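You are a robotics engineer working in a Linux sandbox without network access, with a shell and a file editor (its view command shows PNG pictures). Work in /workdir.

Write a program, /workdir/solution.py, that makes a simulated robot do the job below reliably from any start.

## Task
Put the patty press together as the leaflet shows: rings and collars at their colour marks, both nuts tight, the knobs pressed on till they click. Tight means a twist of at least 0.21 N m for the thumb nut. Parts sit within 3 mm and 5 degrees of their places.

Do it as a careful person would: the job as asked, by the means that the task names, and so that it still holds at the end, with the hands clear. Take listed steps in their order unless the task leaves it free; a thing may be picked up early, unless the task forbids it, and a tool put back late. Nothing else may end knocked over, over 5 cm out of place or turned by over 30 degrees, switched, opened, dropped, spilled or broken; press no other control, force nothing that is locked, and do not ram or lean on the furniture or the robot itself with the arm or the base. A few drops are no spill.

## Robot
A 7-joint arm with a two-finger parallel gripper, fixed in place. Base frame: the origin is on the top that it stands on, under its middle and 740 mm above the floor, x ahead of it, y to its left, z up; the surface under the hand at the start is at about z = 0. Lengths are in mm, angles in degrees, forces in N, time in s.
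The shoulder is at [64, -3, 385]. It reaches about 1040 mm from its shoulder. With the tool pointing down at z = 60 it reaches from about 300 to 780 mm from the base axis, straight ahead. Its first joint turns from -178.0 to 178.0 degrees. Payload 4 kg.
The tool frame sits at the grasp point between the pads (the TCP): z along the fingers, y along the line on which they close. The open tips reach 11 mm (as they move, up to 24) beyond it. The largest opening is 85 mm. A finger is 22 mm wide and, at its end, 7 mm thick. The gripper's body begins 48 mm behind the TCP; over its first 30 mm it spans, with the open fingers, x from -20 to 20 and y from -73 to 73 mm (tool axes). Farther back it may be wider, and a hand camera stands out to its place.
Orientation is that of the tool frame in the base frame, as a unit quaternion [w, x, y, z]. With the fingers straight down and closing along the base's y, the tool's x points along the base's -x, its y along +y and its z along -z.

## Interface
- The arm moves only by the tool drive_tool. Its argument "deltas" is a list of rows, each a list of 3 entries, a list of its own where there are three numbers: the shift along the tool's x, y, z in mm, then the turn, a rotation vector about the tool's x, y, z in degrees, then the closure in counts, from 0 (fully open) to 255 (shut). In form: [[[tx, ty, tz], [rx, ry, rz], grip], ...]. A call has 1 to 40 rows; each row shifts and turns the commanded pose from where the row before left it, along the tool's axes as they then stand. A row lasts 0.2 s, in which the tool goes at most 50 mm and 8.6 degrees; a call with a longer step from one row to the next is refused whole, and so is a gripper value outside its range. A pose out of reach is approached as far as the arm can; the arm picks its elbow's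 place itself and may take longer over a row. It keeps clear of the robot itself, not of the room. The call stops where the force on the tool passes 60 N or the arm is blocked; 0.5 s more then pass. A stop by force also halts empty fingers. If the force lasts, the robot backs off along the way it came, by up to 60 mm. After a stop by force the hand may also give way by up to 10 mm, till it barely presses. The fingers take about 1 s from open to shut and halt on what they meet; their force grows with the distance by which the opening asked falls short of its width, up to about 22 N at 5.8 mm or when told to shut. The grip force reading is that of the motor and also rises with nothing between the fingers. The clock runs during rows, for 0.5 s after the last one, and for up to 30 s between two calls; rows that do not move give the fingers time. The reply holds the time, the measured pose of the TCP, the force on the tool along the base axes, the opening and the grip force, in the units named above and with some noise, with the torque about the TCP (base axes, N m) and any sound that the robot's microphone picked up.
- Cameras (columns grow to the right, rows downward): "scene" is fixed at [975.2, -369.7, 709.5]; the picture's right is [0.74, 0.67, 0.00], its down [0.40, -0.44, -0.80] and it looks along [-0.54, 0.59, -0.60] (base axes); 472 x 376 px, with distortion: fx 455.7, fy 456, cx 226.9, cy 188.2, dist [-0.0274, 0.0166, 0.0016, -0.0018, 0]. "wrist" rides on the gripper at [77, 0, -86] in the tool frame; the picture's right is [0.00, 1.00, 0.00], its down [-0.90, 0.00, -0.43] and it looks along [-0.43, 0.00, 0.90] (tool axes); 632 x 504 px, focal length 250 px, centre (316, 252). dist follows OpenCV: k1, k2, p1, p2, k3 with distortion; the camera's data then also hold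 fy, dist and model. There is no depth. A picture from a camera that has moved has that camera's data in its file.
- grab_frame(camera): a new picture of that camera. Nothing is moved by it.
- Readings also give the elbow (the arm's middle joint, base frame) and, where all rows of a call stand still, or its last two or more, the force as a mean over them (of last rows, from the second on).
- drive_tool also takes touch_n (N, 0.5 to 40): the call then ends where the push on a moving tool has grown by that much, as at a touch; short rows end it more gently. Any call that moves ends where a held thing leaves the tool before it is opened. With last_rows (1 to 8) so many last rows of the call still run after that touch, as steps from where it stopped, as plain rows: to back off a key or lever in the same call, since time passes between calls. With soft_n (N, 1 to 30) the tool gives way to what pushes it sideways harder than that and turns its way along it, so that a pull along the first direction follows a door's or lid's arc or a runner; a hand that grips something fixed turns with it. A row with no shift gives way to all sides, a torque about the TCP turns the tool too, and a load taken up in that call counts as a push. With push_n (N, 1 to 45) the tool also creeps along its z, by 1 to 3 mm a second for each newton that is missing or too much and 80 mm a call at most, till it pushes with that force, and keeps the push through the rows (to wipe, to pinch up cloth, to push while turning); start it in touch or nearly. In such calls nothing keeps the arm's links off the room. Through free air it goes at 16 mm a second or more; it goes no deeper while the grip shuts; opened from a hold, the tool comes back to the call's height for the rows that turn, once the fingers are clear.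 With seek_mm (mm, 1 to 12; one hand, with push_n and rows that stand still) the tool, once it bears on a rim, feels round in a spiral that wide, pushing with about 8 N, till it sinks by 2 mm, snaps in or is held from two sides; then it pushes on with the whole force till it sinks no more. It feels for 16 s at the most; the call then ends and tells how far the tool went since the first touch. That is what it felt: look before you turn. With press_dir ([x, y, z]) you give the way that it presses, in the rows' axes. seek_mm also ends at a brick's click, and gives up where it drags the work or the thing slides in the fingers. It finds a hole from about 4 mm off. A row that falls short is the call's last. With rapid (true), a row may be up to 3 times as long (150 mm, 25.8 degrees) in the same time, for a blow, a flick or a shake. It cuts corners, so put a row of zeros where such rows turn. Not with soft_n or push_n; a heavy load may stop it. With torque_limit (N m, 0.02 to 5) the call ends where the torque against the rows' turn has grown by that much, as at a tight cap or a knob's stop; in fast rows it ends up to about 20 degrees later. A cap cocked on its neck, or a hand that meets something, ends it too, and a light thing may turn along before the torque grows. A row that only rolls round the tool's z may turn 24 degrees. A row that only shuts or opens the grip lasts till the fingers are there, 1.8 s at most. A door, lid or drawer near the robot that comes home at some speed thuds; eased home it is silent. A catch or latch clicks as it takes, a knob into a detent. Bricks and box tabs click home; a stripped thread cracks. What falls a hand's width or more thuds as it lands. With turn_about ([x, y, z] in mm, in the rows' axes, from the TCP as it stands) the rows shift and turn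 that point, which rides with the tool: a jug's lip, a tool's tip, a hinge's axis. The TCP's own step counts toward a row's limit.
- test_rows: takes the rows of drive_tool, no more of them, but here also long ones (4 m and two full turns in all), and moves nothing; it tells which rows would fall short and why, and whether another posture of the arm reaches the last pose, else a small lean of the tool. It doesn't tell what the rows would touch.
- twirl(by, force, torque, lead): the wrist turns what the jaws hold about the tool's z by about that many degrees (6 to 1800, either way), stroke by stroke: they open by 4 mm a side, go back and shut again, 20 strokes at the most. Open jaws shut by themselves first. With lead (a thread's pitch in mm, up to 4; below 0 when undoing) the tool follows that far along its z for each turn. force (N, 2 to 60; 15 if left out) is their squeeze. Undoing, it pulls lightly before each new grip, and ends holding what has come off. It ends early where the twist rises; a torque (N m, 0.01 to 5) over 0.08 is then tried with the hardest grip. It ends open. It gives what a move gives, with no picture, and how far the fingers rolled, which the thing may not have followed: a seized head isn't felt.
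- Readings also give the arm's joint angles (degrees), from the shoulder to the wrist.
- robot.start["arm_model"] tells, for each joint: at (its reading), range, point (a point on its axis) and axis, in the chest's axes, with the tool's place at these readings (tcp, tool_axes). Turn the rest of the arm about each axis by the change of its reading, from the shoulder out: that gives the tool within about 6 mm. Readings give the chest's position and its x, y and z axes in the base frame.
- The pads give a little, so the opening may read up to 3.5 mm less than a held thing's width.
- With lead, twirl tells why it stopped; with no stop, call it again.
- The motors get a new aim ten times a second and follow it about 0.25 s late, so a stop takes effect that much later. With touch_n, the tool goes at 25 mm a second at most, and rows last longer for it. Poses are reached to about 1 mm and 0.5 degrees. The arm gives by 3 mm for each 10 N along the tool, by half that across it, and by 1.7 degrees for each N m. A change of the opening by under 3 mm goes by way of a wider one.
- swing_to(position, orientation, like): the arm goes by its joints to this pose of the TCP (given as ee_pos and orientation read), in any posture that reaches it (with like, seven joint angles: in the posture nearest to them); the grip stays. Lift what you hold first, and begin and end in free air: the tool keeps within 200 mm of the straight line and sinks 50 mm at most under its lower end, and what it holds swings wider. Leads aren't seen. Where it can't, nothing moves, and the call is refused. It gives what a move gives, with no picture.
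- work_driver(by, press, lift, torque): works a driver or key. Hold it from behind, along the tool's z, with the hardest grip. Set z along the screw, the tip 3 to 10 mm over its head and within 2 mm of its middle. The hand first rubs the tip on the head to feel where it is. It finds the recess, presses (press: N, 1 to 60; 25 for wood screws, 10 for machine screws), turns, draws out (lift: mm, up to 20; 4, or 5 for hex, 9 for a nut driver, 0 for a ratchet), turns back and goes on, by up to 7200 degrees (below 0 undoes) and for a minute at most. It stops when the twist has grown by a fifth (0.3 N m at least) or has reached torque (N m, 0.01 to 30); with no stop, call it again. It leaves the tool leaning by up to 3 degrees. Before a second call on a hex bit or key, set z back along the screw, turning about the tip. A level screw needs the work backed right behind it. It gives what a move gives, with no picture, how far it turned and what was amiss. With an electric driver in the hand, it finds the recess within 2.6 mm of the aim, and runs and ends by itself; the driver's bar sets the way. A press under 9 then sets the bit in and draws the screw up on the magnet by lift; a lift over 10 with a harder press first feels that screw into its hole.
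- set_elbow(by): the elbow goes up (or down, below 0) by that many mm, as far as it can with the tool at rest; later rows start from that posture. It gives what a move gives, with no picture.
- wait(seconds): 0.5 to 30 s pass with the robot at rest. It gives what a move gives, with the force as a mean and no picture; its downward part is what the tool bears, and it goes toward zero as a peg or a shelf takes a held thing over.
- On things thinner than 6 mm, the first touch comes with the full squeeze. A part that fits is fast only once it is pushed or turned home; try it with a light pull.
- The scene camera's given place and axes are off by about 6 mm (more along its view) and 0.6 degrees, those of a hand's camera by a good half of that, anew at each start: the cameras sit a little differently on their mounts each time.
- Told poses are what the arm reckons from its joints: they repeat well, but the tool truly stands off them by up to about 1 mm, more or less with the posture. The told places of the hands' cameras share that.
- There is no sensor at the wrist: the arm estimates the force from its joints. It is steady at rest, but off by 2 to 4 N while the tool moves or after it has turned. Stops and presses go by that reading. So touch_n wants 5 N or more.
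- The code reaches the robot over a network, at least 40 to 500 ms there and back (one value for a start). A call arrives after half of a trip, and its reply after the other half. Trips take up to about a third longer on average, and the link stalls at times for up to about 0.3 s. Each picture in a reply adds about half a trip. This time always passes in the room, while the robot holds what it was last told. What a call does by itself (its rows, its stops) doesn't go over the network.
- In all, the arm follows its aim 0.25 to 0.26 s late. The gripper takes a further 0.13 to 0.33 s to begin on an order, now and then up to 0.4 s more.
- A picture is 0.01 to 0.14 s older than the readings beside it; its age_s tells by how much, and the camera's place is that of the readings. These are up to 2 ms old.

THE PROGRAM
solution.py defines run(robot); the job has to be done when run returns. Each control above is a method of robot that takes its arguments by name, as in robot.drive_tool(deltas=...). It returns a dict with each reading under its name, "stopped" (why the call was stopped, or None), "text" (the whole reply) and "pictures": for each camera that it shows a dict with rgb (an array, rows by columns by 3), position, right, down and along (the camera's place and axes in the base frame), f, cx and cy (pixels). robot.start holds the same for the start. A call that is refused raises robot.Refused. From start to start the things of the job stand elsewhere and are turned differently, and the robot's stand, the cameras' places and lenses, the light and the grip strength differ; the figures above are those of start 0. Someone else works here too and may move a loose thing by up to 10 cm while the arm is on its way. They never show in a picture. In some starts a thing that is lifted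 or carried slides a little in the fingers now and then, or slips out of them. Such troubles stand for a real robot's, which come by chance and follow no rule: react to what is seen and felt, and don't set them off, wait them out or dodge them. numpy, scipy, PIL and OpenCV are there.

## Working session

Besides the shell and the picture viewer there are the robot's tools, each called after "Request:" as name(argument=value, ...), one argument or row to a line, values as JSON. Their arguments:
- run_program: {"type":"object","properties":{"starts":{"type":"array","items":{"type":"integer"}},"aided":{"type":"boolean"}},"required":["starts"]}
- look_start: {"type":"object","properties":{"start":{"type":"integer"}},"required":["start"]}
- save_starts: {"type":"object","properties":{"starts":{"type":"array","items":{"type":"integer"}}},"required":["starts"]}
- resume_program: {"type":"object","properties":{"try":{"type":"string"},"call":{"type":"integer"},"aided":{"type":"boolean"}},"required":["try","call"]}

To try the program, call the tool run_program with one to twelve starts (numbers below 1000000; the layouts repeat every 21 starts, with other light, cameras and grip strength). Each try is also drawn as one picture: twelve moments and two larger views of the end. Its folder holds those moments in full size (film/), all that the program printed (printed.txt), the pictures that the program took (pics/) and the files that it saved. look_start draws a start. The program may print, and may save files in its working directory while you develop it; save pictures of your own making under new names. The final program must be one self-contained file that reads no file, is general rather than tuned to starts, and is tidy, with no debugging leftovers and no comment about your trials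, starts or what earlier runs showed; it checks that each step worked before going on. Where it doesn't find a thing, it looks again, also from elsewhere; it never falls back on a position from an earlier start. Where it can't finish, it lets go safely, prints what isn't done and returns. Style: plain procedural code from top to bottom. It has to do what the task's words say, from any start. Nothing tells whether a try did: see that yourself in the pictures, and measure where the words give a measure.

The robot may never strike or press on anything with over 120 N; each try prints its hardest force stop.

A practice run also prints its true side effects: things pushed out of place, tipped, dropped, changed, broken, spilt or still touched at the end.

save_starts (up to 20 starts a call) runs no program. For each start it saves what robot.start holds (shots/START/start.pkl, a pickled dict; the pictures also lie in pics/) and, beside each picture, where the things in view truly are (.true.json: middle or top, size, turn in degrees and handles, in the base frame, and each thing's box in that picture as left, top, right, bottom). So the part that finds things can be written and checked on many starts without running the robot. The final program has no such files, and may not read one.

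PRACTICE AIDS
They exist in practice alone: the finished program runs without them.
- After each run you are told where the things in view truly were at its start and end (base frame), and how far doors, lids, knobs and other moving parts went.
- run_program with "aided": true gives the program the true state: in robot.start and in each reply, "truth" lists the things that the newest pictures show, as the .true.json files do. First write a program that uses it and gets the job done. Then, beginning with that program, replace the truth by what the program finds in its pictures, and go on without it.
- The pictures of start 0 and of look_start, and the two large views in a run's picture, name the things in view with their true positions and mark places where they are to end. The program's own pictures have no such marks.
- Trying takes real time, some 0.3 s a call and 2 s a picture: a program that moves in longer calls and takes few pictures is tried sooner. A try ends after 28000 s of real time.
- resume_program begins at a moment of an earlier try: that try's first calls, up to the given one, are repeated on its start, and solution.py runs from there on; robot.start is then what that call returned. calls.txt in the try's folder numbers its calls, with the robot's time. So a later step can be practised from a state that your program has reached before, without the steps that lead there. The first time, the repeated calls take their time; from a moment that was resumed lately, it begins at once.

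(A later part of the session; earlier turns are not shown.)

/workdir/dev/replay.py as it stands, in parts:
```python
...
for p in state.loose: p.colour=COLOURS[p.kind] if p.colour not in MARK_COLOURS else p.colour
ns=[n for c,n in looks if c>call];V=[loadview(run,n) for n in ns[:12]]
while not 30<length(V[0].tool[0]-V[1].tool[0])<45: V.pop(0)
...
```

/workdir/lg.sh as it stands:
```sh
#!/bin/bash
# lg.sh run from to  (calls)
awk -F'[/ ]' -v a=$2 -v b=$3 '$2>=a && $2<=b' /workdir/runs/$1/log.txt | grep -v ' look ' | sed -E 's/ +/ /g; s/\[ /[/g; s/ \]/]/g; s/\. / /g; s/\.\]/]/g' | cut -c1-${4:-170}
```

Request:
run_program(
  starts=[120,121,122,125,107,115,144,137,105,111,129,130],
  aided=true,
)

```text
start 120: the program ran to its end; ended at 1009 s after 440 calls; force stops 0; side effects: none; picture: runs/021_start120/film.png
truly, at the start (base frame, mm): press base middle [235.0, 305.0, 49.0], turned 0.0 degrees; red mould ring middle [53.0, 296.0, 24.0], turned 100.0 degrees; press plunger middle [-267.0, 381.0, 42.0], turned -107.0 degrees; red stem collar middle [518.0, 161.0, 15.0], turned -33.0 degrees; mould disc middle [-141.0, 356.0, 14.0], turned 91.0 degrees; yellow mould ring middle [-152.0, 270.0, 24.0], turned 0.0 degrees; press plunger middle [-46.0, 395.0, 50.0], turned -123.0 degrees; yellow stem collar middle [559.0, 148.0, 15.0], turned 8.0 degrees; mould disc middle [319.0, 142.0, 6.0], turned -40.0 degrees; green mould ring middle [-33.0, 284.0, 24.0], turned -89.0 degrees; press plunger middle [192.0, 203.0, 42.0], turned -11.0 degrees; green stem collar middle [417.0, 203.0, 15.0], turned -24.0 degrees; spacer sleeve middle [249.0, 390.0, 29.0], turned -21.0 degrees; spacer sleeve middle [545.0, 345.0, 37.0], turned -151.0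 degrees; press bridge middle [618.0, 282.0, 25.0], turned 90.0 degrees; plunger knob middle [435.0, 268.0, 21.0], turned -34.0 degrees
truly, at the end (base frame, mm): press base middle [235.0, 305.0, 49.0], turned 0.0 degrees; red mould ring middle [167.0, 306.0, 30.0], turned 87.0 degrees; press plunger middle [302.0, 305.0, 67.0], turned 64.0 degrees; red stem collar middle [167.0, 306.0, 89.0], turned 30.0 degrees; yellow mould ring middle [235.0, 305.0, 30.0], turned -119.0 degrees; press plunger middle [235.0, 305.0, 67.0], turned -158.0 degrees; yellow stem collar middle [236.0, 305.0, 89.0], turned 90.0 degrees; green mould ring middle [303.0, 304.0, 30.0], turned -141.0 degrees; press plunger middle [167.0, 305.0, 67.0], turned -17.0 degrees; green stem collar middle [303.0, 304.0, 89.0], turned -6.0 degrees; spacer sleeve middle [355.0, 305.0, 43.0], turned 67.0 degrees; spacer sleeve middle [114.0, 305.0, 43.0], turned 74.0 degrees; press bridge middle [235.0, 304.0, 77.0], turned 180.0 degrees; plunger knob middle [235.0, 305.0, 111.0], turned -17.0 degrees; plunger knob middle [167.0, 305.0, 111.0], turned 1.0 degrees; plunger knob middle [302.0, 305.0, 111.0], turned -113.0 degrees
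The press is put together.
20 fitted; cpu 74 | search4@27

start 121: the program did not end by itself; ended at 538 s after 224 calls; force stops 0; side effects: none; picture: runs/021_start121/film.png
truly, at the start (base frame, mm): press base middle [220.0, 374.0, 49.0], turned -2.0 degrees; red mould ring middle [22.0, 320.0, 24.0], turned 0.0 degrees; press plunger middle [-211.0, 446.0, 47.0], turned -42.0 degrees; red stem collar middle [493.0, 220.0, 15.0], turned 0.0 degrees; mould disc middle [142.0, 221.0, 6.0], turned -16.0 degrees; yellow mould ring middle [-84.0, 425.0, 24.0], turned 5.0 degrees; press plunger middle [-249.0, 263.0, 42.0], turned -77.0 degrees; yellow stem collar middle [569.0, 213.0, 15.0], turned 53.0 degrees; mould disc middle [23.0, 433.0, 14.0], turned -145.0 degrees; green mould ring middle [-65.0, 320.0, 24.0], turned 0.0 degrees; press plunger middle [-162.0, 295.0, 50.0], turned -44.0 degrees; green stem collar middle [325.0, 252.0, 7.0], turned 70.0 degrees; spacer sleeve middle [252.0, 160.0, 29.0], turned -74.0 degrees; spacer sleeve middle [414.0, 260.0, 37.0], turned -90.0 degrees; press bridge middle [625.0, 325.0, 25.0], turned 90.0 degrees; plunger knob middle [445.0, 316.0, 21.0], turned 86.0 degrees
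truly, at the end (base frame, mm): press base middle [220.0, 374.0, 49.0], turned -2.0 degrees; mould disc middle [221.0, 373.0, 20.0], turned -100.0 degrees; red mould ring middle [151.0, 375.0, 30.0], turned -83.0 degrees; press plunger middle [-211.0, 446.0, 47.0], turned -42.0 degrees; red stem collar middle [493.0, 220.0, 15.0], turned 0.0 degrees; mould disc middle [288.0, 372.0, 20.0], turned -65.0 degrees; yellow mould ring middle [220.0, 374.0, 30.0], turned -51.0 degrees; press plunger middle [-249.0, 263.0, 42.0], turned -77.0 degrees; yellow stem collar middle [569.0, 213.0, 15.0], turned 53.0 degrees; green mould ring middle [288.0, 373.0, 30.0], turned -51.0 degrees; press plunger middle [151.0, 374.0, 67.0], turned -91.0 degrees; green stem collar middle [325.0, 252.0, 7.0], turned 70.0 degrees; spacer sleeve middle [252.0, 160.0, 29.0], turned -74.0 degrees; spacer sleeve middle [414.0, 260.0, 37.0], turned -90.0 degrees; press bridge middle [625.0, 325.0, 25.0], turned 90.0 degrees; plunger knob middle [445.0, 316.0, 21.0], turned 86.0 degrees

start 122: the program ran to its end; ended at 918 s after 439 calls; force stops 0; side effects: none; picture: runs/021_start122/film.png
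truly, at the start (base frame, mm): press base middle [332.0, 382.0, 49.0], turned -4.0 degrees; mould disc middle [183.0, 128.0, 6.0], turned 39.0 degrees; red mould ring middle [138.0, 305.0, 24.0], turned 116.0 degrees; press plunger middle [-119.0, 455.0, 46.0], turned 68.0 degrees; red stem collar middle [577.0, 198.0, 15.0], turned -52.0 degrees; mould disc middle [380.0, 150.0, 6.0], turned -57.0 degrees; yellow mould ring middle [-114.0, 312.0, 21.0], turned -168.0 degrees; press plunger middle [16.0, 424.0, 50.0], turned 100.0 degrees; yellow stem collar middle [640.0, 195.0, 15.0], turned 170.0 degrees; mould disc middle [264.0, 187.0, 6.0], turned 61.0 degrees; green mould ring middle [35.0, 320.0, 24.0], turned 0.0 degrees; press plunger middle [127.0, 394.0, 50.0], turned 86.0 degrees; green stem collar middle [465.0, 175.0, 7.0], turned -162.0 degrees; spacer sleeve middle [367.0, 228.0, 29.0], turned -161.0 degrees; spacer sleeve middle [661.0, 367.0, 37.0], turned -67.0 degrees; press bridge middle [725.0, 325.0, 25.0], turned 90.0 degrees
truly, at the end (base frame, mm): press base middle [332.0, 382.0, 49.0], turned -4.0 degrees; red mould ring middle [265.0, 387.0, 30.0], turned 122.0 degrees; press plunger middle [400.0, 379.0, 67.0], turned -43.0 degrees; red stem collar middle [265.0, 387.0, 89.0], turned 25.0 degrees; yellow mould ring middle [332.0, 382.0, 30.0], turned 135.0 degrees; press plunger middle [332.0, 382.0, 67.0], turned 24.0 degrees; yellow stem collar middle [332.0, 382.0, 89.0], turned -122.0 degrees; green mould ring middle [401.0, 378.0, 30.0], turned -70.0 degrees; press plunger middle [265.0, 387.0, 67.0], turned 74.0 degrees; green stem collar middle [400.0, 378.0, 89.0], turned -166.0 degrees; spacer sleeve middle [212.0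, 391.0, 43.0], turned 95.0 degrees; spacer sleeve middle [452.0, 373.0, 43.0], turned -27.0 degrees; press bridge middle [332.0, 383.0, 77.0], turned 176.0 degrees; plunger knob middle [265.0, 387.0, 111.0], turned 32.0 degrees; plunger knob middle [400.0, 379.0, 111.0], turned -46.0 degrees; plunger knob middle [332.0, 382.0, 111.0], turned -161.0 degrees
The press is put together.
20 fitted; cpu 84 | search8@35

start 125: the program ran to its end; ended at 999 s after 435 calls; force stops 0; side effects: none; picture: runs/021_start125/film.png
truly, at the start (base frame, mm): press base middle [335.0, 305.0, 49.0], turned 0.0 degrees; mould disc middle [153.0, 379.0, 14.0], turned -54.0 degrees; red mould ring middle [122.0, 270.0, 24.0], turned 0.0 degrees; press plunger middle [-34.0, 346.0, 50.0], turned -163.0 degrees; red stem collar middle [587.0, 148.0, 15.0], turned 179.0 degrees; mould disc middle [314.0, 68.0, 6.0], turned 52.0 degrees; yellow mould ring middle [-173.0, 289.0, 16.0], turned -148.0 degrees; press plunger middle [47.0, 390.0, 50.0], turned -24.0 degrees; yellow stem collar middle [654.0, 144.0, 15.0], turned 118.0 degrees; mould disc middle [372.0, 168.0, 6.0], turned 80.0 degrees; green mould ring middle [16.0, 273.0, 24.0], turned -93.0 degrees; press plunger middle [226.0, 153.0, 42.0], turned -35.0 degrees; green stem collar middle [492.0, 127.0, 7.0], turned 115.0 degrees; spacer sleeve middle [827.0, 233.0, 29.0], turned -110.0 degrees; spacer sleeve middle [529.0, 456.0, 29.0], turned 94.0 degrees; press bridge middle [725.0, 275.0, 25.0], turned 90.0 degrees
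truly, at the end (base frame, mm): press base middle [335.0, 305.0, 49.0], turned 0.0 degrees; red mould ring middle [267.0, 306.0, 30.0], turned 0.0 degrees; press plunger middle [266.0, 306.0, 67.0], turned 150.0 degrees; red stem collar middle [266.0, 306.0, 89.0], turned -145.0 degrees; yellow mould ring middle [334.0, 306.0, 30.0], turned 24.0 degrees; press plunger middle [335.0, 305.0, 67.0], turned -87.0 degrees; yellow stem collar middle [335.0, 306.0, 89.0], turned 118.0 degrees; green mould ring middle [404.0, 305.0, 30.0], turned 162.0 degrees; press plunger middle [403.0, 305.0, 67.0], turned -2.0 degrees; green stem collar middle [403.0, 306.0, 89.0], turned 143.0 degrees; spacer sleeve middle [455.0, 306.0, 43.0], turned 134.0 degrees; spacer sleeve middle [216.0, 305.0, 43.0], turned -137.0 degrees; press bridge middle [335.0, 305.0, 77.0], turned 180.0 degrees; plunger knob middle [266.0, 306.0, 111.0], turned 86.0 degrees; plunger knob middle [335.0, 305.0, 111.0], turned -6.0 degrees; plunger knob middle [403.0, 305.0, 111.0], turned -10.0 degrees
The press is put together.
20 fitted; cpu 87 | search8@35

start 107: the program ran to its end; ended at 1178 s after 479 calls; force stops 0; side effects: none; picture: runs/021_start107/film.png
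truly, at the start (base frame, mm): press base middle [488.0, 14.0, 49.0], turned -45.0 degrees; mould disc middle [138.0, 383.0, 6.0], turned -67.0 degrees; red mould ring middle [341.0, 16.0, 16.0], turned 29.0 degrees; press plunger middle [220.0, 377.0, 47.0], turned 96.0 degrees; red stem collar middle [591.0, -266.0, 15.0], turned -18.0 degrees; mould disc middle [352.0, 299.0, 14.0], turned -45.0 degrees; yellow mould ring middle [189.0, 263.0, 24.0], turned -45.0 degrees; press plunger middle [297.0, 119.0, 50.0], turned -112.0 degrees; yellow stem collar middle [584.0, -326.0, 15.0], turned -111.0 degrees; mould disc middle [350.0, -129.0, 6.0], turned -51.0 degrees; green mould ring middle [351.0, 191.0, 24.0], turned -126.0 degrees; press plunger middle [260.0, 290.0, 50.0], turned -122.0 degrees; green stem collar middle [465.0, -184.0, 7.0], turned -156.0 degrees; spacer sleeve middle [466.0, -262.0, 29.0], turned -28.0 degrees; spacer sleeve middle [651.0, -28.0, 29.0], turned 33.0 degrees; press bridge middle [743.0, -283.0, 25.0], turned 45.0 degrees
truly, at the end (base frame, mm): press base middle [488.0, 14.0, 49.0], turned -45.0 degrees; red mould ring middle [440.0, 63.0, 30.0], turned 13.0 degrees; press plunger middle [440.0, 63.0, 67.0], turned 60.0 degrees; red stem collar middle [591.0, -266.0, 15.0], turned -18.0 degrees; yellow mould ring middle [489.0, 15.0, 30.0], turned -108.0 degrees; press plunger middle [488.0, 14.0, 67.0], turned -133.0 degrees; yellow stem collar middle [584.0, -326.0, 15.0], turned -111.0 degrees; green mould ring middle [538.0, -34.0, 30.0], turned -173.0 degrees; press plunger middle [537.0, -34.0, 67.0], turned -142.0 degrees; green stem collar middle [465.0, -184.0, 7.0], turned -156.0 degrees; spacer sleeve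 middle [403.0, 100.0, 43.0], turned 70.0 degrees; spacer sleeve middle [573.0, -70.0, 43.0], turned 32.0 degrees; press bridge middle [488.0, 14.0, 77.0], turned 135.0 degrees; plunger knob middle [550.0, -172.0, 21.0], turned -66.0 degrees; plunger knob middle [627.0, -216.0, 21.0], turned -45.0 degrees; plunger knob middle [663.0, -285.0, 21.0], turned -144.0 degrees
Not done: no black bridge was found. Still to be fitted: bridge, nut, nut, collar, collar, collar, knob, knob, knob
11 fitted; cpu 498 | search20['plunger']@58; insertfail@126; setdown True@133; search12@162; notfitted bridge@337; search32['bridge']@406; search32['bridge']@476

start 115: the program ran to its end; ended at 787 s after 434 calls; force stops 0; side effects: none; picture: runs/021_start115/film.png
truly, at the start (base frame, mm): press base middle [346.0, 372.0, 49.0], turned -5.0 degrees; mould disc middle [-175.0, 310.0, 6.0], turned 81.0 degrees; red mould ring middle [122.0, 320.0, 24.0], turned 0.0 degrees; press plunger middle [-75.0, 455.0, 50.0], turned 59.0 degrees; red stem collar middle [577.0, 207.0, 15.0], turned -114.0 degrees; mould disc middle [239.0, 230.0, 6.0], turned -107.0 degrees; yellow mould ring middle [-92.0, 298.0, 24.0], turned -114.0 degrees; press plunger middle [21.0, 447.0, 50.0], turned 15.0 degrees; yellow stem collar middle [651.0, 220.0, 15.0], turned 0.0 degrees; mould disc middle [347.0, 189.0, 6.0], turned 78.0 degrees; green mould ring middle [10.0, 299.0, 24.0], turned 172.0 degrees; press plunger middle [122.0, 420.0, 50.0], turned 0.0 degrees; green stem collar middle [507.0, 244.0, 15.0], turned 12.0 degrees; spacer sleeve middle [546.0, 122.0, 29.0], turned 82.0 degrees; spacer sleeve middle [369.0, 270.0, 29.0], turned -20.0 degrees; press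 bridge middle [725.0, 325.0, 25.0], turned 90.0 degrees
truly, at the end (base frame, mm): press base middle [346.0, 372.0, 49.0], turned -5.0 degrees; red mould ring middle [279.0, 378.0, 30.0], turned -35.0 degrees; press plunger middle [414.0, 366.0, 67.0], turned -28.0 degrees; red stem collar middle [278.0, 379.0, 89.0], turned -112.0 degrees; yellow mould ring middle [346.0, 372.0, 30.0], turned 173.0 degrees; press plunger middle [346.0, 372.0, 67.0], turned -18.0 degrees; yellow stem collar middle [346.0, 373.0, 89.0], turned -6.0 degrees; green mould ring middle [414.0, 365.0, 30.0], turned 76.0 degrees; press plunger middle [278.0, 378.0, 67.0], turned -23.0 degrees; green stem collar middle [414.0, 366.0, 89.0], turned 24.0 degrees; spacer sleeve middle [465.0, 361.0, 43.0], turned 148.0 degrees; spacer sleeve middle [226.0, 383.0, 43.0], turned -16.0 degrees; press bridge middle [347.0, 371.0, 77.0], turned 175.0 degrees; plunger knob middle [346.0, 372.0, 111.0], turned 3.0 degrees; plunger knob middle [278.0, 378.0, 111.0], turned 59.0 degrees; plunger knob middle [414.0, 366.0, 111.0], turned -21.0 degrees
The press is put together.
20 fitted; cpu 70 | search4@26; pickfail collar@328

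start 144: the program ran to its end; ended at 1082 s after 525 calls; force stops 0; side effects: none; picture: runs/021_start144/film.png
truly, at the start (base frame, mm): press base middle [335.0, 355.0, 49.0], turned 0.0 degrees; mould disc middle [223.0, 225.0, 6.0], turned 48.0 degrees; red mould ring middle [122.0, 320.0, 24.0], turned 0.0 degrees; press plunger middle [-86.0, 441.0, 50.0], turned 162.0 degrees; red stem collar middle [574.0, 245.0, 15.0], turned 126.0 degrees; mould disc middle [278.0, 112.0, 6.0], turned -178.0 degrees; yellow mould ring middle [-170.0, 362.0, 16.0], turned 21.0 degrees; press plunger middle [42.0, 436.0, 50.0], turned 137.0 degrees; yellow stem collar middle [631.0, 194.0, 15.0], turned -94.0 degrees; mould disc middle [361.0, 225.0, 6.0], turned -104.0 degrees; green mould ring middle [-17.0, 330.0, 24.0], turned -13.0 degrees; press plunger middle [146.0, 443.0, 50.0], turned 70.0 degrees; green stem collar middle [541.0, 201.0, 15.0], turned 78.0 degrees; spacer sleeve middle [549.0, 550.0, 29.0], turned -101.0 degrees; spacer sleeve middle [479.0, 375.0, 21.0], turned 33.0 degrees; press bridge middle [725.0, 325.0, 25.0], turned 90.0 degrees
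truly, at the end (base frame, mm): press base middle [335.0, 355.0, 49.0], turned 0.0 degrees; red mould ring middle [267.0, 356.0, 30.0], turned -4.0 degrees; press plunger middle [403.0, 354.0, 67.0], turned 36.0 degrees; red stem collar middle [267.0, 355.0, 89.0], turned -27.0 degrees; yellow mould ring middle [335.0, 355.0, 30.0], turned 1.0 degrees; press plunger middle [267.0, 355.0, 67.0], turned 109.0 degrees; yellow stem collar middle [335.0, 355.0, 89.0], turned -31.0 degrees; green mould ring middle [403.0, 355.0, 30.0], turned -76.0 degrees; press plunger middle [335.0, 354.0, 67.0], turned 27.0 degrees; green stem collar middle [403.0, 354.0, 89.0], turned 86.0 degrees; spacer sleeve middle [216.0, 355.0, 43.0], turned -14.0 degrees; spacer sleeve middle [455.0, 355.0, 43.0], turned 29.0 degrees; press bridge middle [336.0, 354.0, 77.0], turned -180.0 degrees; plunger knob middle [403.0, 354.0, 111.0], turned 104.0 degrees; plunger knob middle [267.0, 355.0, 111.0], turned -9.0 degrees; plunger knob middle [335.0, 354.0, 111.0], turned 45.0 degrees
The press is put together.
20 fitted; cpu 100 | search8@34; slid plunger [ 0.1 -0.  -1.9]@152; setdown True@225; search0@230; travelfail@447; setdown False@447; travelfail@447; setdown False@447; setdown True@454; search0@459

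start 137: the program ran to its end; ended at 1057 s after 416 calls; force stops 0; side effects: none; picture: runs/021_start137/film.png
truly, at the start (base frame, mm): press base middle [339.0, 369.0, 49.0], turned -5.0 degrees; mould disc middle [196.0, 87.0, 6.0], turned -4.0 degrees; red mould ring middle [139.0, 274.0, 24.0], turned -166.0 degrees; press plunger middle [-119.0, 389.0, 46.0], turned -171.0 degrees; red stem collar middle [586.0, 161.0, 11.0], turned 175.0 degrees; mould disc middle [235.0, 217.0, 6.0], turned -36.0 degrees; yellow mould ring middle [-58.0, 257.0, 24.0], turned 179.0 degrees; press plunger middle [-177.0, 294.0, 42.0], turned 158.0 degrees; yellow stem collar middle [662.0, 186.0, 15.0], turned -113.0 degrees; mould disc middle [399.0, 136.0, 6.0], turned 103.0 degrees; green mould ring middle [30.0, 320.0, 24.0], turned 110.0 degrees; press plunger middle [338.0, 212.0, 42.0], turned -88.0 degrees; green stem collar middle [543.0, 186.0, 15.0], turned 90.0 degrees; spacer sleeve middle [391.0, 224.0, 29.0], turned -95.0 degrees; spacer sleeve middle [533.0, 531.0, 29.0], turned 3.0 degrees; press bridge middle [725.0, 325.0, 25.0], turned 90.0 degrees
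truly, at the end (base frame, mm): press base middle [339.0, 370.0, 49.0], turned -5.0 degrees; red mould ring middle [271.0, 376.0, 30.0], turned 158.0 degrees; press plunger middle [406.0, 365.0, 67.0], turned 164.0 degrees; red stem collar middle [586.0, 161.0, 11.0], turned 175.0 degrees; yellow mould ring middle [339.0, 370.0, 30.0], turned 122.0 degrees; press plunger middle [339.0, 369.0, 67.0], turned 108.0 degrees; yellow stem collar middle [662.0, 186.0, 15.0], turned -113.0 degrees; green mould ring middle [407.0, 364.0, 30.0], turned -37.0 degrees; press plunger middle [271.0, 376.0, 67.0], turned -49.0 degrees; green stem collar middle [543.0, 186.0, 15.0], turned 90.0 degrees; spacer sleeve middle [219.0, 380.0, 43.0], turned -46.0 degrees; spacer sleeve middle [458.0, 360.0, 43.0], turned -65.0 degrees; press bridge middle [340.0, 369.0, 77.0], turned 176.0 degrees; plunger knob middle [516.0, 272.0, 21.0], turned -38.0 degrees; plunger knob middle [596.0, 290.0, 21.0], turned 0.0 degrees; plunger knob middle [657.0, 290.0, 21.0], turned 0.0 degrees
Not done: no black bridge was found. Still to be fitted: bridge, nut, nut, collar, collar, collar, knob, knob, knob
11 fitted; cpu 365 | search8@34; pickfail disc@56; search0@61; notfitted bridge@259; search32['bridge']@331; search32['bridge']@403

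start 105: the program ran to its end; ended at 1168 s after 572 calls; force stops 0; side effects: none; picture: runs/021_start105/film.png
truly, at the start (base frame, mm): press base middle [356.0, 166.0, 49.0], turned -87.0 degrees; mould disc middle [-194.0, 282.0, 6.0], turned 113.0 degrees; red mould ring middle [139.0, 271.0, 24.0], turned -1.0 degrees; press plunger middle [-166.0, 359.0, 42.0], turned -4.0 degrees; red stem collar middle [610.0, 160.0, 15.0], turned 124.0 degrees; mould disc middle [245.0, 118.0, 6.0], turned 39.0 degrees; yellow mould ring middle [-52.0, 270.0, 24.0], turned 0.0 degrees; press plunger middle [-39.0, 347.0, 50.0], turned 130.0 degrees; yellow stem collar middle [657.0, 194.0, 15.0], turned 75.0 degrees; mould disc middle [52.0, 389.0, 14.0], turned -82.0 degrees; green mould ring middle [46.0, 272.0, 24.0], turned -114.0 degrees; press plunger middle [366.0, 350.0, 42.0], turned -177.0 degrees; green stem collar middle [563.0, 132.0, 15.0], turned 2.0 degrees; spacer sleeve middle [447.0, 373.0, 29.0], turned -168.0 degrees; spacer sleeve middle [795.0, 130.0, 29.0], turned 76.0 degrees; press bridge middle [725.0, 275.0, 25.0], turned 90.0 degrees
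truly, at the end (base frame, mm): press base middle [356.0, 166.0, 49.0], turned -87.0 degrees; red mould ring middle [352.0, 234.0, 30.0], turned -75.0 degrees; press plunger middle [360.0, 98.0, 67.0], turned 151.0 degrees; red stem collar middle [352.0, 234.0, 89.0], turned -178.0 degrees; yellow mould ring middle [356.0, 166.0, 30.0], turned -142.0 degrees; press plunger middle [356.0, 166.0, 67.0], turned -10.0 degrees; yellow stem collar middle [356.0, 166.0, 89.0], turned 69.0 degrees; green mould ring middle [360.0, 98.0, 30.0], turned -138.0 degrees; press plunger middle [352.0, 234.0, 67.0], turned 168.0 degrees; green stem collar middle [360.0, 98.0, 89.0], turned 59.0 degrees; spacer sleeve middle [350.0, 286.0, 43.0], turned -121.0 degrees; spacer sleeve middle [363.0, 47.0, 43.0], turned 18.0 degrees; press bridge middle [356.0, 166.0, 77.0], turned 93.0 degrees; plunger knob middle [352.0, 234.0, 111.0], turned -86.0 degrees; plunger knob middle [356.0, 166.0, 111.0], turned -42.0 degrees; plunger knob middle [360.0, 98.0, 111.0], turned 121.0 degrees
The press is put together.
20 fitted; cpu 131 | search8@36; travelfail@45; insertfail@45; search0@50; slid disc [-5.5 -0.   0.9]@69; slid disc [-0.2 -0.1 -1. ]@76; insertfail@82; setdown True@88; search0@93; nomove@133; search0@138; pickfail plunger@225; search0@229; slid sleeve [0.5 0.1 4.1]@292; travelfail@368; insertfail@368; search0@373; setdown True@388; search0@393; setdown True@406; search0@411; travelfail@547; insertfail@547; search0@552

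start 111: the program ran to its end; ended at 969 s after 455 calls; force stops 0; side effects: none; picture: runs/021_start111/film.png
truly, at the start (base frame, mm): press base middle [258.0, 281.0, 49.0], turned -92.0 degrees; red mould ring middle [87.0, 296.0, 24.0], turned -115.0 degrees; press plunger middle [-78.0, 417.0, 50.0], turned -131.0 degrees; red stem collar middle [566.0, 251.0, 15.0], turned -178.0 degrees; mould disc middle [94.0, 387.0, 14.0], turned 45.0 degrees; yellow mould ring middle [-102.0, 304.0, 24.0], turned 0.0 degrees; press plunger middle [12.0, 388.0, 50.0], turned 21.0 degrees; yellow stem collar middle [604.0, 236.0, 15.0], turned -69.0 degrees; mould disc middle [-193.0, 260.0, 6.0], turned -70.0 degrees; green mould ring middle [-8.0, 309.0, 24.0], turned 107.0 degrees; press plunger middle [-196.0, 435.0, 42.0], turned 71.0 degrees; green stem collar middle [491.0, 231.0, 15.0], turned 40.0 degrees; spacer sleeve middle [538.0, 407.0, 37.0], turned -151.0 degrees; spacer sleeve middle [420.0, 244.0, 29.0], turned -170.0 degrees; press bridge middle [675.0, 325.0, 25.0], turned 90.0 degrees; plunger knob middle [485.0, 290.0, 21.0], turned 0.0 degrees
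truly, at the end (base frame, mm): press base middle [258.0, 281.0, 49.0], turned -91.0 degrees; red mould ring middle [262.0, 349.0, 30.0], turned -130.0 degrees; press plunger middle [258.0, 282.0, 67.0], turned 114.0 degrees; red stem collar middle [261.0, 350.0, 89.0], turned -179.0 degrees; yellow mould ring middle [258.0, 281.0, 30.0], turned -60.0 degrees; press plunger middle [261.0, 350.0, 67.0], turned -76.0 degrees; yellow stem collar middle [258.0, 282.0, 89.0], turned -87.0 degrees; green mould ring middle [257.0, 214.0, 30.0], turned 60.0 degrees; press plunger middle [257.0, 214.0, 67.0], turned -47.0 degrees; green stem collar middle [256.0, 214.0, 89.0], turned 22.0 degrees; spacer sleeve middle [256.0, 162.0, 43.0], turned 73.0 degrees; spacer sleeve middle [261.0, 401.0, 43.0], turned 171.0 degrees; press bridge middle [259.0, 281.0, 77.0], turned 88.0 degrees; plunger knob middle [257.0, 214.0, 111.0], turned 59.0 degrees; plunger knob middle [261.0, 350.0, 111.0], turned 0.0 degrees; plunger knob middle [258.0, 282.0, 111.0], turned -28.0 degrees
The press is put together.
20 fitted; cpu 88 | search4@28; slid plunger [0.  0.2 4.7]@145; pickfail bridge@228; search0@233; pickfail knob@395; search0@400

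start 129: the program ran to its end; ended at 1032 s after 528 calls; force stops 0; side effects: none; picture: runs/021_start129/film.png
truly, at the start (base frame, mm): press base middle [335.0, 355.0, 49.0], turned 0.0 degrees; mould disc middle [346.0, 161.0, 6.0], turned -158.0 degrees; red mould ring middle [122.0, 320.0, 24.0], turned 0.0 degrees; press plunger middle [-54.0, 463.0, 50.0], turned -89.0 degrees; red stem collar middle [593.0, 220.0, 15.0], turned 0.0 degrees; mould disc middle [-151.0, 359.0, 6.0], turned 132.0 degrees; yellow mould ring middle [-52.0, 320.0, 24.0], turned 0.0 degrees; press plunger middle [45.0, 402.0, 50.0], turned -125.0 degrees; yellow stem collar middle [644.0, 245.0, 15.0], turned 155.0 degrees; mould disc middle [252.0, 254.0, 6.0], turned 14.0 degrees; green mould ring middle [35.0, 320.0, 24.0], turned 0.0 degrees; press plunger middle [160.0, 425.0, 50.0], turned -15.0 degrees; green stem collar middle [497.0, 246.0, 11.0], turned -76.0 degrees; spacer sleeve middle [439.0, 164.0, 29.0], turned 4.0 degrees; spacer sleeve middle [801.0, 168.0, 29.0], turned -48.0 degrees; press bridge middle [725.0, 325.0, 25.0], turned 90.0 degrees
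truly, at the end (base frame, mm): press base middle [335.0, 355.0, 49.0], turned 0.0 degrees; red mould ring middle [268.0, 356.0, 30.0], turned -19.0 degrees; press plunger middle [403.0, 356.0, 67.0], turned -176.0 degrees; red stem collar middle [267.0, 356.0, 89.0], turned -143.0 degrees; yellow mould ring middle [336.0, 355.0, 30.0], turned -106.0 degrees; press plunger middle [267.0, 355.0, 67.0], turned -169.0 degrees; yellow stem collar middle [335.0, 356.0, 89.0], turned 146.0 degrees; green mould ring middle [404.0, 355.0, 30.0], turned -63.0 degrees; press plunger middle [336.0, 356.0, 67.0], turned -57.0 degrees; green stem collar middle [402.0, 355.0, 89.0], turned 105.0 degrees; spacer sleeve middle [215.0, 356.0, 43.0], turned -148.0 degrees; spacer sleeve middle [454.0, 355.0, 43.0], turned -20.0 degrees; press bridge middle [335.0, 355.0, 77.0], turned -180.0 degrees; plunger knob middle [336.0, 356.0, 111.0], turned -146.0 degrees; plunger knob middle [267.0, 355.0, 111.0], turned -136.0 degrees; plunger knob middle [403.0, 356.0, 111.0], turned 148.0 degrees
The press is put together.
20 fitted; cpu 147 | search20['nut']@61; pickfail plunger@174; search0['nut']@180; slid plunger [-0.1 -0.2  5.3]@207; search8@352; setdown True@367; search0@372

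start 130: the program ran to its end; ended at 1070 s after 512 calls; force stops 0; side effects: none; picture: runs/021_start130/film.png
truly, at the start (base frame, mm): press base middle [331.0, 250.0, 49.0], turned 91.0 degrees; mould disc middle [-25.0, 410.0, 14.0], turned 86.0 degrees; red mould ring middle [108.0, 295.0, 24.0], turned 30.0 degrees; press plunger middle [-221.0, 389.0, 42.0], turned 25.0 degrees; red stem collar middle [520.0, 122.0, 11.0], turned -111.0 degrees; mould disc middle [208.0, 371.0, 6.0], turned -28.0 degrees; yellow mould ring middle [-155.0, 268.0, 23.0], turned -10.0 degrees; press plunger middle [269.0, 61.0, 42.0], turned -30.0 degrees; yellow stem collar middle [580.0, 144.0, 15.0], turned -75.0 degrees; mould disc middle [-32.0, 237.0, 14.0], turned -5.0 degrees; green mould ring middle [-35.0, 317.0, 24.0], turned 105.0 degrees; press plunger middle [89.0, 403.0, 50.0], turned -17.0 degrees; green stem collar middle [421.0, 208.0, 7.0], turned 127.0 degrees; spacer sleeve middle [597.0, -17.0, 29.0], turned 89.0 degrees; spacer sleeve middle [430.0, 98.0, 29.0], turned 153.0 degrees; press bridge middle [675.0, 275.0, 25.0], turned 90.0 degrees
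truly, at the end (base frame, mm): press base middle [331.0, 250.0, 49.0], turned 91.0 degrees; red mould ring middle [333.0, 183.0, 30.0], turned 5.0 degrees; press plunger middle [330.0, 318.0, 67.0], turned -100.0 degrees; red stem collar middle [333.0, 182.0, 89.0], turned 131.0 degrees; yellow mould ring middle [331.0, 250.0, 30.0], turned -113.0 degrees; press plunger middle [333.0, 183.0, 67.0], turned -31.0 degrees; yellow stem collar middle [332.0, 250.0, 89.0], turned -20.0 degrees; green mould ring middle [330.0, 318.0, 30.0], turned -5.0 degrees; press plunger middle [332.0, 250.0, 67.0], turned -63.0 degrees; green stem collar middle [330.0, 319.0, 89.0], turned -178.0 degrees; spacer sleeve middle [329.0, 370.0, 43.0], turned -91.0 degrees; spacer sleeve middle [333.0, 130.0, 43.0], turned 141.0 degrees; press bridge middle [331.0, 250.0, 77.0], turned 91.0 degrees; plunger knob middle [333.0, 183.0, 111.0], turned 73.0 degrees; plunger knob middle [332.0, 250.0, 111.0], turned -17.0 degrees; plunger knob middle [330.0, 318.0, 111.0], turned 30.0 degrees
The press is put together.
20 fitted; cpu 104 | search8@34; slid plunger [0.  0.  2.8]@166; pickfail nut@247; search0@252; pickfail nut@298; search0@303; pickfail nut@308; search0@313; pickfail nut@318; search0@323; pickfail nut@328; search0@333; pickfail collar@385; search0@390; travelfail@484; insertfail@484; search2@493
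```

```bash
cd /workdir; tail -20 runs/021_start121/printed.txt | cut -c1-300; tail -32 runs/021_start121/log.txt | cut -c1-200; ./lg.sh 021_start107 330 338; ./lg.sh 021_start137 255 260; grep -h 'fitted.*bridge' runs/0{18,20,21}_*/log.txt
```

```text
447/193   drive [-84.1 327.9 242.9] F [-3.7 -0.5 -0.9] w 69.7 j [76.  7.]   
447/194   look 76
467/195   swing [268. 433. 270.] [ 49  25 -23 108  22  36 -42] dq 0   w 69.7
467/196   look 77
469/197   drive [240.4 461.1 271.6] F [-1.   0.3 -0.4] w 69.7 j [ 55. -47.]   
469/198   look 78
476/199   swing [591. 311. 247.] [ 30  37   0  89   0  34 -58] dq 1   w 69.7
476/200   look 79
478/201   drive [573.3 278.  235.9] F [-2.4 -0.1 -1.4] w 69.7 j [ 28. -56.]   
478/202   look 80
483/203   swing [214. 408. 159.] [ 57  33 -14 125  50   7 -13] dq 0   w 69.7
487/204   swing [-170.  376.  208.] [ 82  36 -16 128  94 -33 -22] dq 1   w 69.7
487/205   look 81
489/206   drive [-161.6  416.2  208.9] F [-4.6 -0.7 -1.8] w 69.7 j [ 82. -32.]   
489/207   look 82
495/208   swing [ 85. 448. 190.] [ 71  30  -4 132  69 -19 -72] dq 3   w 69.7
498/209   swing [393. 126. 236.] [  62   16   33  135   23   17 -114] dq 1   w 69.7
498/210   look 83
501/211   drive [426.6 145.2 247.3] F [-2.8 -1.1 -2.6] w 69.7 j [  57. -108.]   
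501/212   look 84
519/213   swing [-172.  244.  214.] [ 91  42 -46 107  13  59 -48] dq 1   w 69.7
519/214   look 85
522/215   drive [-131.5  245.2  210.9] F [-2.1  0.8 -0.2] w 69.7 j [ 85. -44.]   
522/216   look 86
527/217   swing [245. 113. 240.] [ 41  23  -1 122   9  62 -37] dq 1   w 69.7
527/218   look 87
529/219   drive [253.3  76.5 253.2] F [-0.7  1.4  0.4] w 69.7 j [ 36. -32.]   
529/220   look 88
534/221   swing [578. 336. 211.] [34 42 -1 84  8 39  7] dq 1   w 69.7
534/222   look 89
536/223   drive [549.3 362.3 206.3] F [-1.1  0.2 -1.9] w 69.7 j [39.  2.]   
536/224   look 90
664/330 drive [489.7 12.3 137.4] F [0.1 -1.8 -2.5] w 32.0 j [-2 142] 
669/331 drive [490.5 12.2 99.9] F [0.1 0.9 -0.9] w 32.0 j [-3 142] stopped in row 20: the force on the tool changed by as much as was ask 
674/332 drive [489.9 11.2 95] F [-0.2 2.9 -2.7] w 32.0 j [-3 142] stopped in row 8: it sank and bears again, or is held from two sides; 
675/333 drive [490 11.3 97.4] F [0 3 -3.1] w 32.0 j [-3 142] 
677/334 drive [490 11.7 95.2] F [-0.6 -0.9 -1.4] w 32.0 j [-3 142] stopped in row 5: the force on the tool changed by as much as was aske 
677/334 foot [488.6 13.6 71.5] 0.5
678/335 drive [490 11.7 95.1] F [0 -1.8 1.2] w 43.5 j [-3 142] 
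680/336 drive [488.8 11.3 168.2] F [0 -1.6 -0.3] w 43.5 j [-4 140] 
680/337 base True d [-0.2 0.3] 0.05
680/337 fitted False bridge [0.8 -0.4 72] t0.0 s0.28
680/337 !! notfitted bridge
681/338 drive [489.1 11.3 167.8] F [0.3 -1.9 0.1] w 69.4 j [-4 140] 
545/255 drive [343.9 369.4 137.2] F [-1 -4.7 -5.1] w 32.0 j [43 139] 
550/256 drive [344.6 369.3 95.7] F [-0.4 1.1 -1.1] w 32.0 j [42 140] stopped in row 22: the force on the tool changed by as much as was ask 
550/256 foot [340.2 370.1 72.5] 0.2
552/257 drive [344.7 369.4 96] F [0.4 0.5 0.7] w 43.6 j [42 140] 
553/258 drive [344.6 368.7 169.8] F [-0.4 0.3 -0.8] w 43.6 j [42 137] 
553/259 base True d [-0.2 -0.3] 0.02
553/259 fitted False bridge [0.1 0.2 72] t0.0 s0.26
553/259 !! notfitted bridge
556/260 drive [344.8 368.7 169.1] F [0.4 0.3 0.2] w 69.6 j [42 137] 
440/254 fitted True bridge [-0.8  1.1 72. ] t0.0 s0.41
424/248 fitted True bridge [ 0.8  0.3 72. ] t0.0 s0.39
529/260 fitted True bridge [-0.3 -0.4 72. ] t0.0 s0.47
394/250 fitted True bridge [ 0.4  0.2 72. ] t0.0 s0.35
524/258 fitted True bridge [ 0.5 -0.3 72. ] t0.0 s0.53
440/247 fitted True bridge [ 0.6 -0.  72. ] t0.0 s0.37
510/265 fitted True bridge [-0.7  0.1 72. ] t0.0 s0.42
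486/274 fitted True bridge [ 0.1  0.  72. ] t0.0 s0.38
457/263 fitted True bridge [-0.8  0.4 72. ] t0.0 s0.42
518/296 fitted True bridge [-0.1  0.9 72. ] t0.0 s0.42
392/241 fitted True bridge [ 0.3  0.2 72. ] t0.0 s0.38
493/277 fitted True bridge [ 0.4  0.3 72. ] t0.0 s0.43
644/317 fitted True bridge [-0.1  0.1 72. ] t0.0 s0.47
680/337 fitted False bridge [ 0.8 -0.4 72. ] t0.0 s0.28
680/337 !! notfitted bridge
504/250 fitted True bridge [-0.   0.3 72. ] t0.0 s0.41
393/240 fitted True bridge [ 0.7 -0.4 72. ] t0.0 s0.44
510/243 fitted True bridge [ 0.6 -0.8 72. ] t0.0 s0.36
479/247 fitted True bridge [ 0.3  0.7 72. ] t0.0 s0.44
503/246 fitted True bridge [-0.4 -0.1 72. ] t0.0 s0.42
545/289 fitted True bridge [ 0.6 -0.6 72. ] t0.0 s0.43
503/243 fitted True bridge [ 0.  -0.2 72. ] t0.0 s0.39
553/259 fitted False bridge [ 0.1  0.2 72. ] t0.0 s0.26
553/259 !! notfitted bridge
546/268 fitted True bridge [ 0.5 -0.5 72. ] t0.0 s0.40
```

```bash
cd /workdir && cat runs/021_start121/printed.txt | head; ls runs/021_start121 | grep -v '^v[0-9]' | tr '\n' ' '; grep '!!' runs/021_start121/log.txt | tr '\n' ';'; echo; ./lg.sh 021_start121 150 180; tail -3 runs/021_start121/calls.txt | cut -c1-200; grep -h 'fitted \(True\|False\)' runs/0{18,20,21}_*/log.txt | awk '{k=$4; s=substr($NF,2); n[k]++; t[k]+=s; if(!(k in m)||s<m[k])m[k]=s} END{for(k in n) print k,n[k],t[k]/n[k],m[k]}'
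```

```text
c114.st c140.st c157.st c43.st c60.st c79.st c97.st calls.txt film film.png log.txt pics printed.txt solution.py 141/43 !! search12;304/118 !! pickfail ring;310/123 !! search0;396/167 !! slid plunger [ 0.1 -0.1  5.5];408/174 !! notfitted plunger;
362/150 held True ring [0.1 0 36.1] t180.0 s0.55 was 0.55 d [-0.3 0.1 0]
362/150 base True d [0.2 0.5] -0.03
365/151 drive [287.5 372.4 69.6] F [0.7 -0.3 -1.4] w 55.3 j [58 -34] 
365/152 base True d [-0.8 0.1] 0.03
365/152 held True ring [0.2 0.1 36.1] t180.0 s0.55 was 0.55 d [0.1 0 0]
367/153 drive [287.2 372.8 65.7] F [0.9 -1 -1] w 55.3 j [58 -34] 
370/154 drive [287.3 372.8 49.9] F [-0.3 0.8 1.2] w 55.3 j [58 -34] stopped in row 11: the force on the tool changed by as much as was ask 
370/154 foot [287.6 372.8 13.8] 0.2
372/155 drive [287.3 372.8 49.8] F [-0.3 0.7 1] w 68.4 j [58 -34] 
374/156 drive [287.5 373 162.5] F [-1.5 -0.3 -0.7] w 68.4 j [58 -34] 
374/157 base True d [0.6 -0] -0.08
374/157 fitted True ring [67.2 0.8 14] t0.0 s0.56
374/157 == PUT plunger steel -68 cpu 96
374/157 pick plunger [-162.4 295 8] t0.0 s0.64 cost 6 lean 0 w 10 to [152.7 376.8 25] 0.0
380/158 swing [-162 295 228] [81 46 -73 114 51 62 -88] dq 5 w 68.4
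380/159 sight True plunger [-162.5 294.3 8] t0.0 s0.61 d [-0.1 -0.7 -0]
383/160 drive [-162.1 294.1 126.8] F [-1.1 0.3 -1.8] w 21.6 j [88 -100] 
383/161 sight True plunger [-162.3 294.4 8] t0.0 s0.63 d [0.1 0.1 -0]
388/162 drive [-162.5 294.1 90.7] F [-0.1 -0.7 1.7] w 21.6 j [91 -106] 
389/163 drive [-162.5 294.3 90.6] F [-0.2 -1.1 1.8] w 9.5 j [91 -106] 
392/165 drive [-162.1 294.2 228.1] F [0.4 -0.7 -1.3] w 9.5 j [81 -89] 
396/166 swing [153 377 228] [60 26 -22 112 14 44 -47] dq 0 w 9.5
396/167 held True plunger [0.5 -0.2 88.1] t178.4 s0.50 was 0.62 d [0.1 -0.1 5.5]
396/167 !! slid plunger [0.1 -0.1 5.5]
396/167 base True d [0.8 0.1] 0.05
399/168 drive [151.2 374.3 142.7] F [1.5 -0.3 0.5] w 9.5 j [66 -53] 
399/169 base True d [-0.8 -0.7] -0.03
399/169 held True plunger [0.6 -0.3 88] t178.4 s0.37 was 0.50 d [0.1 -0.1 -0.1]
401/170 drive [150.2 373.9 139.1] F [2.2 -0.7 1.5] w 9.5 j [66 -54] 
405/171 drive [150.3 374.2 115.2] F [-1 1.3 -0.8] w 9.5 j [68 -55] stopped in row 15: the force on the tool changed by as much as was ask 
405/171 foot [152.1 376.6 27.2] 0.1
406/172 drive [149.5 373.5 115.3] F [-0.6 1.2 -0.8] w 22.0 j [68 -55] 
408/173 drive [150 373 170] F [-1.2 0.7 0] w 22.0 j [65 -52] 
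408/174 base True d [0.5 0.1] 0.01
408/174 fitted False plunger [-70.3 -2.8 25] t0.0 s0.57
408/174 !! notfitted plunger
411/175 drive [150.2 373.1 169.4] F [-0.4 -0.1 -1] w 69.7 j [65 -52] 
413/177 drive [122.8 402.3 169.4] F [-1.5 1.4 -0.8] w 69.7 j [70 -55] 
419/179 swing [62 334 195] [75 33 -36 119 41 51 -44] dq 1 w 69.7
222 534.8 s grab_frame
223 536.5 s drive_tool
224 537.1 s grab_frame
nut 126 0.608254 0.51
ring 78 0.66 0.44
plunger 74 0.608784 0.43
knob 63 0.573968 0.48
bridge 23 0.403043 0.26
disc 81 0.696049 0.50
collar 63 0.590794 0.46
sleeve 46 0.601739 0.50
```

```bash
cd /workdir && dmesg 2>/dev/null | tail -5; cat /sys/fs/cgroup/memory.max /sys/fs/cgroup/memory.events /sys/fs/cgroup/memory.peak 2>/dev/null; for r in runs/0{18,20,21}_*; do grep -v ' look ' $r/log.txt | grep -B3 -A9 -E 'thud|left the tool' | grep -E 'thud|left the|searched|drive|swing' | grep -v 'w 69\|w 70' | sed -E 's/ +/ /g; s/F \[[^]]*\]//; s/the held thing left the tool; the commanded pose is now the measured one/LEFT/' | cut -c1-150 | sed "s#^#${r#runs/} #"; done
```

```text
018_start105 288/155 drive [365.6 349.8 82. ]  w 21.6 j [48. 6.] 
018_start105 290/156 drive [365.5 349.8 82.2]  w 10.1 j [48. 6.] 
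018_start105 293/158 drive [364.5 349.9 227.5]  w 0.0 j [49. 6.] stopped in row 6: the held thing left the tool; the commanded pose is 
018_start105 294/159 drive [364.6 349.9 227.5]  w 22.1 j [49. 6.] 
018_start105 298/163 searched [] plunger [-168.8 357.8 0. ] t0.0 s0.54 plunger [378.6 342.6 0. ] t0.0 s0.69
018_start105 374/209 drive [-166.5 361.5 82.2]  w 22.1 j [92. 76.] 
018_start105 376/210 drive [-166.4 361.6 82.2]  w 9.5 j [92. 75.] 
018_start105 378/212 drive [-165.7 361.7 226.9]  w 9.5 j [84. 88.] 
018_start105 381/213 swing [ 77. 276. 211.] [ 63 29 -39 121 27 53 100] dq 1 LEFT w 0.0
018_start105 384/214 swing [361. 97. 227.] [ 16 17 -2 125 1 38 147] dq 2 w 0.0
018_start105 386/215 drive [361.2 97.4 227.2]  w 22.1 j [ 16. 147.] 
018_start110 204/119 drive [ 28.5 378.9 43.8]  w 68.0 j [ 84. -92.] 
018_start110 206/120 drive [ 28.6 378.9 43.9]  w 55.6 j [ 84. -92.] 
018_start110 208/122 drive [ 29. 378. 181.3]  w 55.6 j [ 70. -80.] 
018_start110 210/123 swing [400. 355. 180.] [ 46 40 0 95 -1 46 -72] dq 1 LEFT thud w 0.0
018_start110 212/124 drive [400. 356. 180.3]  w 68.0 j [ 46. -72.] 
018_start110 215/128 searched [] plunger [-68.2 393.8 8. ] t0.0 s0.60 ring [219.5 443.2 0. ] t0.0 s0.71
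018_start111 142/56 drive [-193.5 259.3 25.3]  w 46.4 j [ 94. -33.] 
018_start111 144/58 drive [-192.9 259.4 170.7]  w 46.4 j [ 88. -22.] 
018_start111 144/58 REFUSED swing_to it found no way there; nothing moved {'position': [-21.67101177613921, 398.5050858572083, 158.91725660511747], 'orientation': 
018_start111 148/59 swing [-148. 410. 157.] [ 74 53 -62 120 -95 -40 -48] dq 31 LEFT thud w 0.0
018_start111 149/60 drive [-148.6 409.8 174.9]  w 0.0 j [ 72. -45.] 
018_start111 151/61 drive [-148.5 409.5 175. ]  w 58.1 j [ 72. -44.] 
018_start111 154/65 searched [] nut [568.8 455. 8. ] t0.0 s0.71 disc [-281.3 214.9 0. ] t0.0 s0.68
018_start111 885/356 drive [257.6 281.8 80. ]  w 0.0 j [54. -3.] stopped in row 3: the held thing left the tool; the commanded pose is 
018_start111 887/357 drive [257.6 281.6 79. ]  w 57.6 j [54. -3.] 
018_start111 889/358 drive [257.3 281.9 163. ]  w 57.6 j [54. -3.] 
018_start112 663/305 drive [560.8 359.8 37.6]  w 40.7 j [ 35. 117.] 
018_start112 665/306 drive [560.9 359.8 38.1]  w 29.6 j [ 35. 117.] 
018_start112 667/308 drive [560.3 359.7 175.8]  w 24.4 j [ 35. 117.] thud 
018_start112 669/309 drive [560.4 359.8 175.3]  w 41.6 j [ 35. 117.] 
018_start112 673/313 searched [] collar [485.1 219.5 8. ] t0.0 s0.66 nut [559.7 360.3 8. ] t0.0 s0.68
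020_start117 468/263 drive [288.6 737.4 42.6]  w 43.7 j [ 64. -100.] 
020_start117 469/264 drive [288.5 737.3 42.4]  w 31.9 j [ 64. -100.] 
020_start117 471/266 drive [288.3 737.4 172.7]  w 31.9 j [ 64. -105.] thud 
020_start117 472/267 swing [288. 738. 171.] [ 64 77 0 18 -23 78 -105] dq 49 LEFT w 0.0
020_start117 474/268 drive [288.5 737.6 170.7]  w 44.1 j [ 64. -105.] 
020_start117 482/276 searched [] collar [286. 617.3 8. ] t0.0 s0.73 bridge [284.2 743.6 19.3] t0.0 s0.70
020_start124 255/143 drive [251.6 214.6 82.7]  w 22.0 j [48. 14.] 
020_start124 257/144 drive [251.6 214.6 82.7]  w 9.9 j [48. 14.] 
020_start124 259/146 drive [251.3 215.1 228.2]  w 9.9 j [46. 14.] 
020_start124 261/147 swing [399. 199. 228.] [ 30 25 0 112 0 43 28] dq 0 LEFT thud w 0.0
020_start124 263/148 drive [399.2 199. 227.6]  w 22.0 j [30. 28.] 
020_start124 267/152 searched [] sleeve [776.4 395.5 8. ] t90.0 s0.67 plunger [302.6 216.4 -0. ] t0.0 s0.61
021_start105 120/41 drive [ 51.6 389. 32.8]  w 58.5 j [ 86. 120.] 
021_start105 122/42 drive [ 51.5 388.9 32.9]  w 45.9 j [ 86. 120.] 
021_start105 125/44 drive [ 51.3 388.3 170.4]  w 45.9 j [ 77. 127.] 
021_start105 128/45 swing [352. 233. 170.] [ 40 30 2 119 -1 31 92] dq 1 LEFT thud w 0.0
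021_start105 130/46 drive [352.3 233.3 169.7]  w 58.5 j [40. 92.] 
021_start105 133/50 searched [] disc [-193.4 281.1 0. ] t0.0 s0.78 disc [329.2 258.1 8. ] t0.0 s0.62
021_start105 784/364 drive [604.2 323.5 38. ]  w 40.9 j [ 25. 149.] 
021_start105 786/365 drive [604.3 323.7 38.1]  w 29.1 j [ 25. 149.] 
021_start105 788/367 drive [604.4 323.2 176.1]  w 28.8 j [ 25. 151.] 
021_start105 789/368 swing [604. 323. 176.] [ 25 57 -14 59 13 66 151] dq 71 LEFT thud w 0.0
021_start105 791/369 drive [604.5 323.3 175.6]  w 41.2 j [ 25. 151.] 
021_start105 794/373 searched [] collar [656.5 193.8 8. ] t0.0 s0.74 nut [549.8 521. 16. ] t180.0 s0.73
021_start105 1128/543 drive [655.5 266.4 42.8]  w 43.1 j [24. -4.] 
021_start105 1130/544 drive [655.4 266.4 42.4]  w 30.5 j [24. -4.] 
021_start105 1132/546 drive [655.4 265.9 179.2]  w 30.5 j [24. -5.] 
021_start105 1137/547 swing [368. 102. 180.] [ 19 25 1 127 0 28 -58] dq 1 LEFT thud w 0.0
021_start105 1138/548 drive [368.6 101.8 179.5]  w 42.3 j [ 18. -58.] 
021_start105 1142/552 searched [] knob [448.7 137. 0. ] t0.0 s0.68
021_start111 879/392 drive [483.1 289.8 42.2]  w 42.9 j [ 35. -42.] 
021_start111 881/393 drive [483.6 290. 42.4]  w 30.4 j [ 35. -42.] 
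021_start111 884/395 drive [484.2 289.8 179.7]  w 2.9 j [ 35. -42.] thud 
021_start111 885/396 drive [483.3 289.8 179.1]  w 42.5 j [ 35. -42.] 
021_start111 889/400 searched [] knob [605.6 290.1 8. ] t0.0 s0.77 knob [483.7 290.1 8. ] t0.0 s0.70
021_start129 349/171 drive [160.6 426.2 90.4]  w 22.0 j [ 68. 139.] 
021_start129 351/172 drive [160.5 426.1 90.3]  w 10.0 j [ 68. 139.] 
021_start129 353/174 drive [159.8 427.8 209.1]  w 0.0 j [ 63. 143.] stopped in row 6: the held thing left the tool; the commanded pose is 
021_start129 354/175 drive [159.3 425.9 225.7]  w 0.0 j [ 62. 144.] 
021_start129 355/176 drive [159.3 426.3 225.4]  w 22.0 j [ 62. 144.] 
021_start129 359/180 searched [('nut', 'black')] sleeve [800.9 168.6 -0. ] t0.0 s0.77 plunger [159.5 426.6 8. ] t0.0 s0.72
021_start130 870/382 drive [519.7 112.5 31.5]  w 34.0 j [-14. 109.] 
021_start130 872/383 drive [519.6 112.6 31.5]  w 21.2 j [-14. 109.] 
021_start130 874/385 drive [519.1 112.5 176.8]  w 0.0 j [-13. 103.] thud 
021_start130 876/386 drive [519.4 112.3 176.6]  w 34.0 j [-13. 103.] 
021_start130 879/390 searched [] collar [420.9 208.1 -0. ] t0.0 s0.68 collar [518.3 119.3 -0. ] t0.0 s0.73
021_start130 1024/480 drive [606.1 240.2 42.3]  w 42.8 j [ 24. -23.] 
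021_start130 1026/481 drive [606.8 240.3 43.1]  w 30.8 j [ 24. -23.] 
021_start130 1028/483 drive [606.3 240.2 179.8]  w 30.8 j [ 24. -24.] 
021_start130 1031/484 swing [352. 321. 180.] [ 49 34 2 107 -1 39 -46] dq 2 LEFT thud w 0.0
021_start130 1033/485 drive [353.3 321.1 179.9]  w 42.4 j [ 48. -46.] 
021_start130 1042/493 searched [] knob [512.9 297.4 8. ] t0.0 s0.72
```

```bash
cd /workdir/dev && sed -i 's/for n in ns\[:12\]/for n in ns[:int(__import__("os").environ.get("N",12))]/' replay.py && echo 'import resource;print("rss",resource.getrusage(0).ru_maxrss//1024)' >> replay.py && N=30 OMP_NUM_THREADS=1 python replay.py 021_start121 174 plunger; ps aux --sort=-rss | head -5 | cut -c1-200
```

```text
missing [('plunger', 'steel')] views [67, 68, 69, 70, 71, 72, 73, 74, 75, 76, 77, 78, 79, 80, 81, 82, 83, 84, 85, 86, 87, 88, 89, 90]
ran out
[24] 55s [('plunger', 'steel')]
rss 718
USER       PID %CPU %MEM    VSZ   RSS TTY      STAT START   TIME COMMAND
root         1  0.5  0.3  66088 13552 ?        S<Ll 03:16   1:48 /process_api --firecracker-init --addr 0.0.0.0:2024 --max-ws-buffer-size 32768 --block-local-connections --log-vsock-port 5002 --contro
agent     6538  0.0  0.1   7112  4216 ?        R    08:27   0:00 ps aux --sort=-rss
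agent      445  0.0  0.0   6048  3576 ?        Ss   03:16   0:00 bash /dev/fd/3
```

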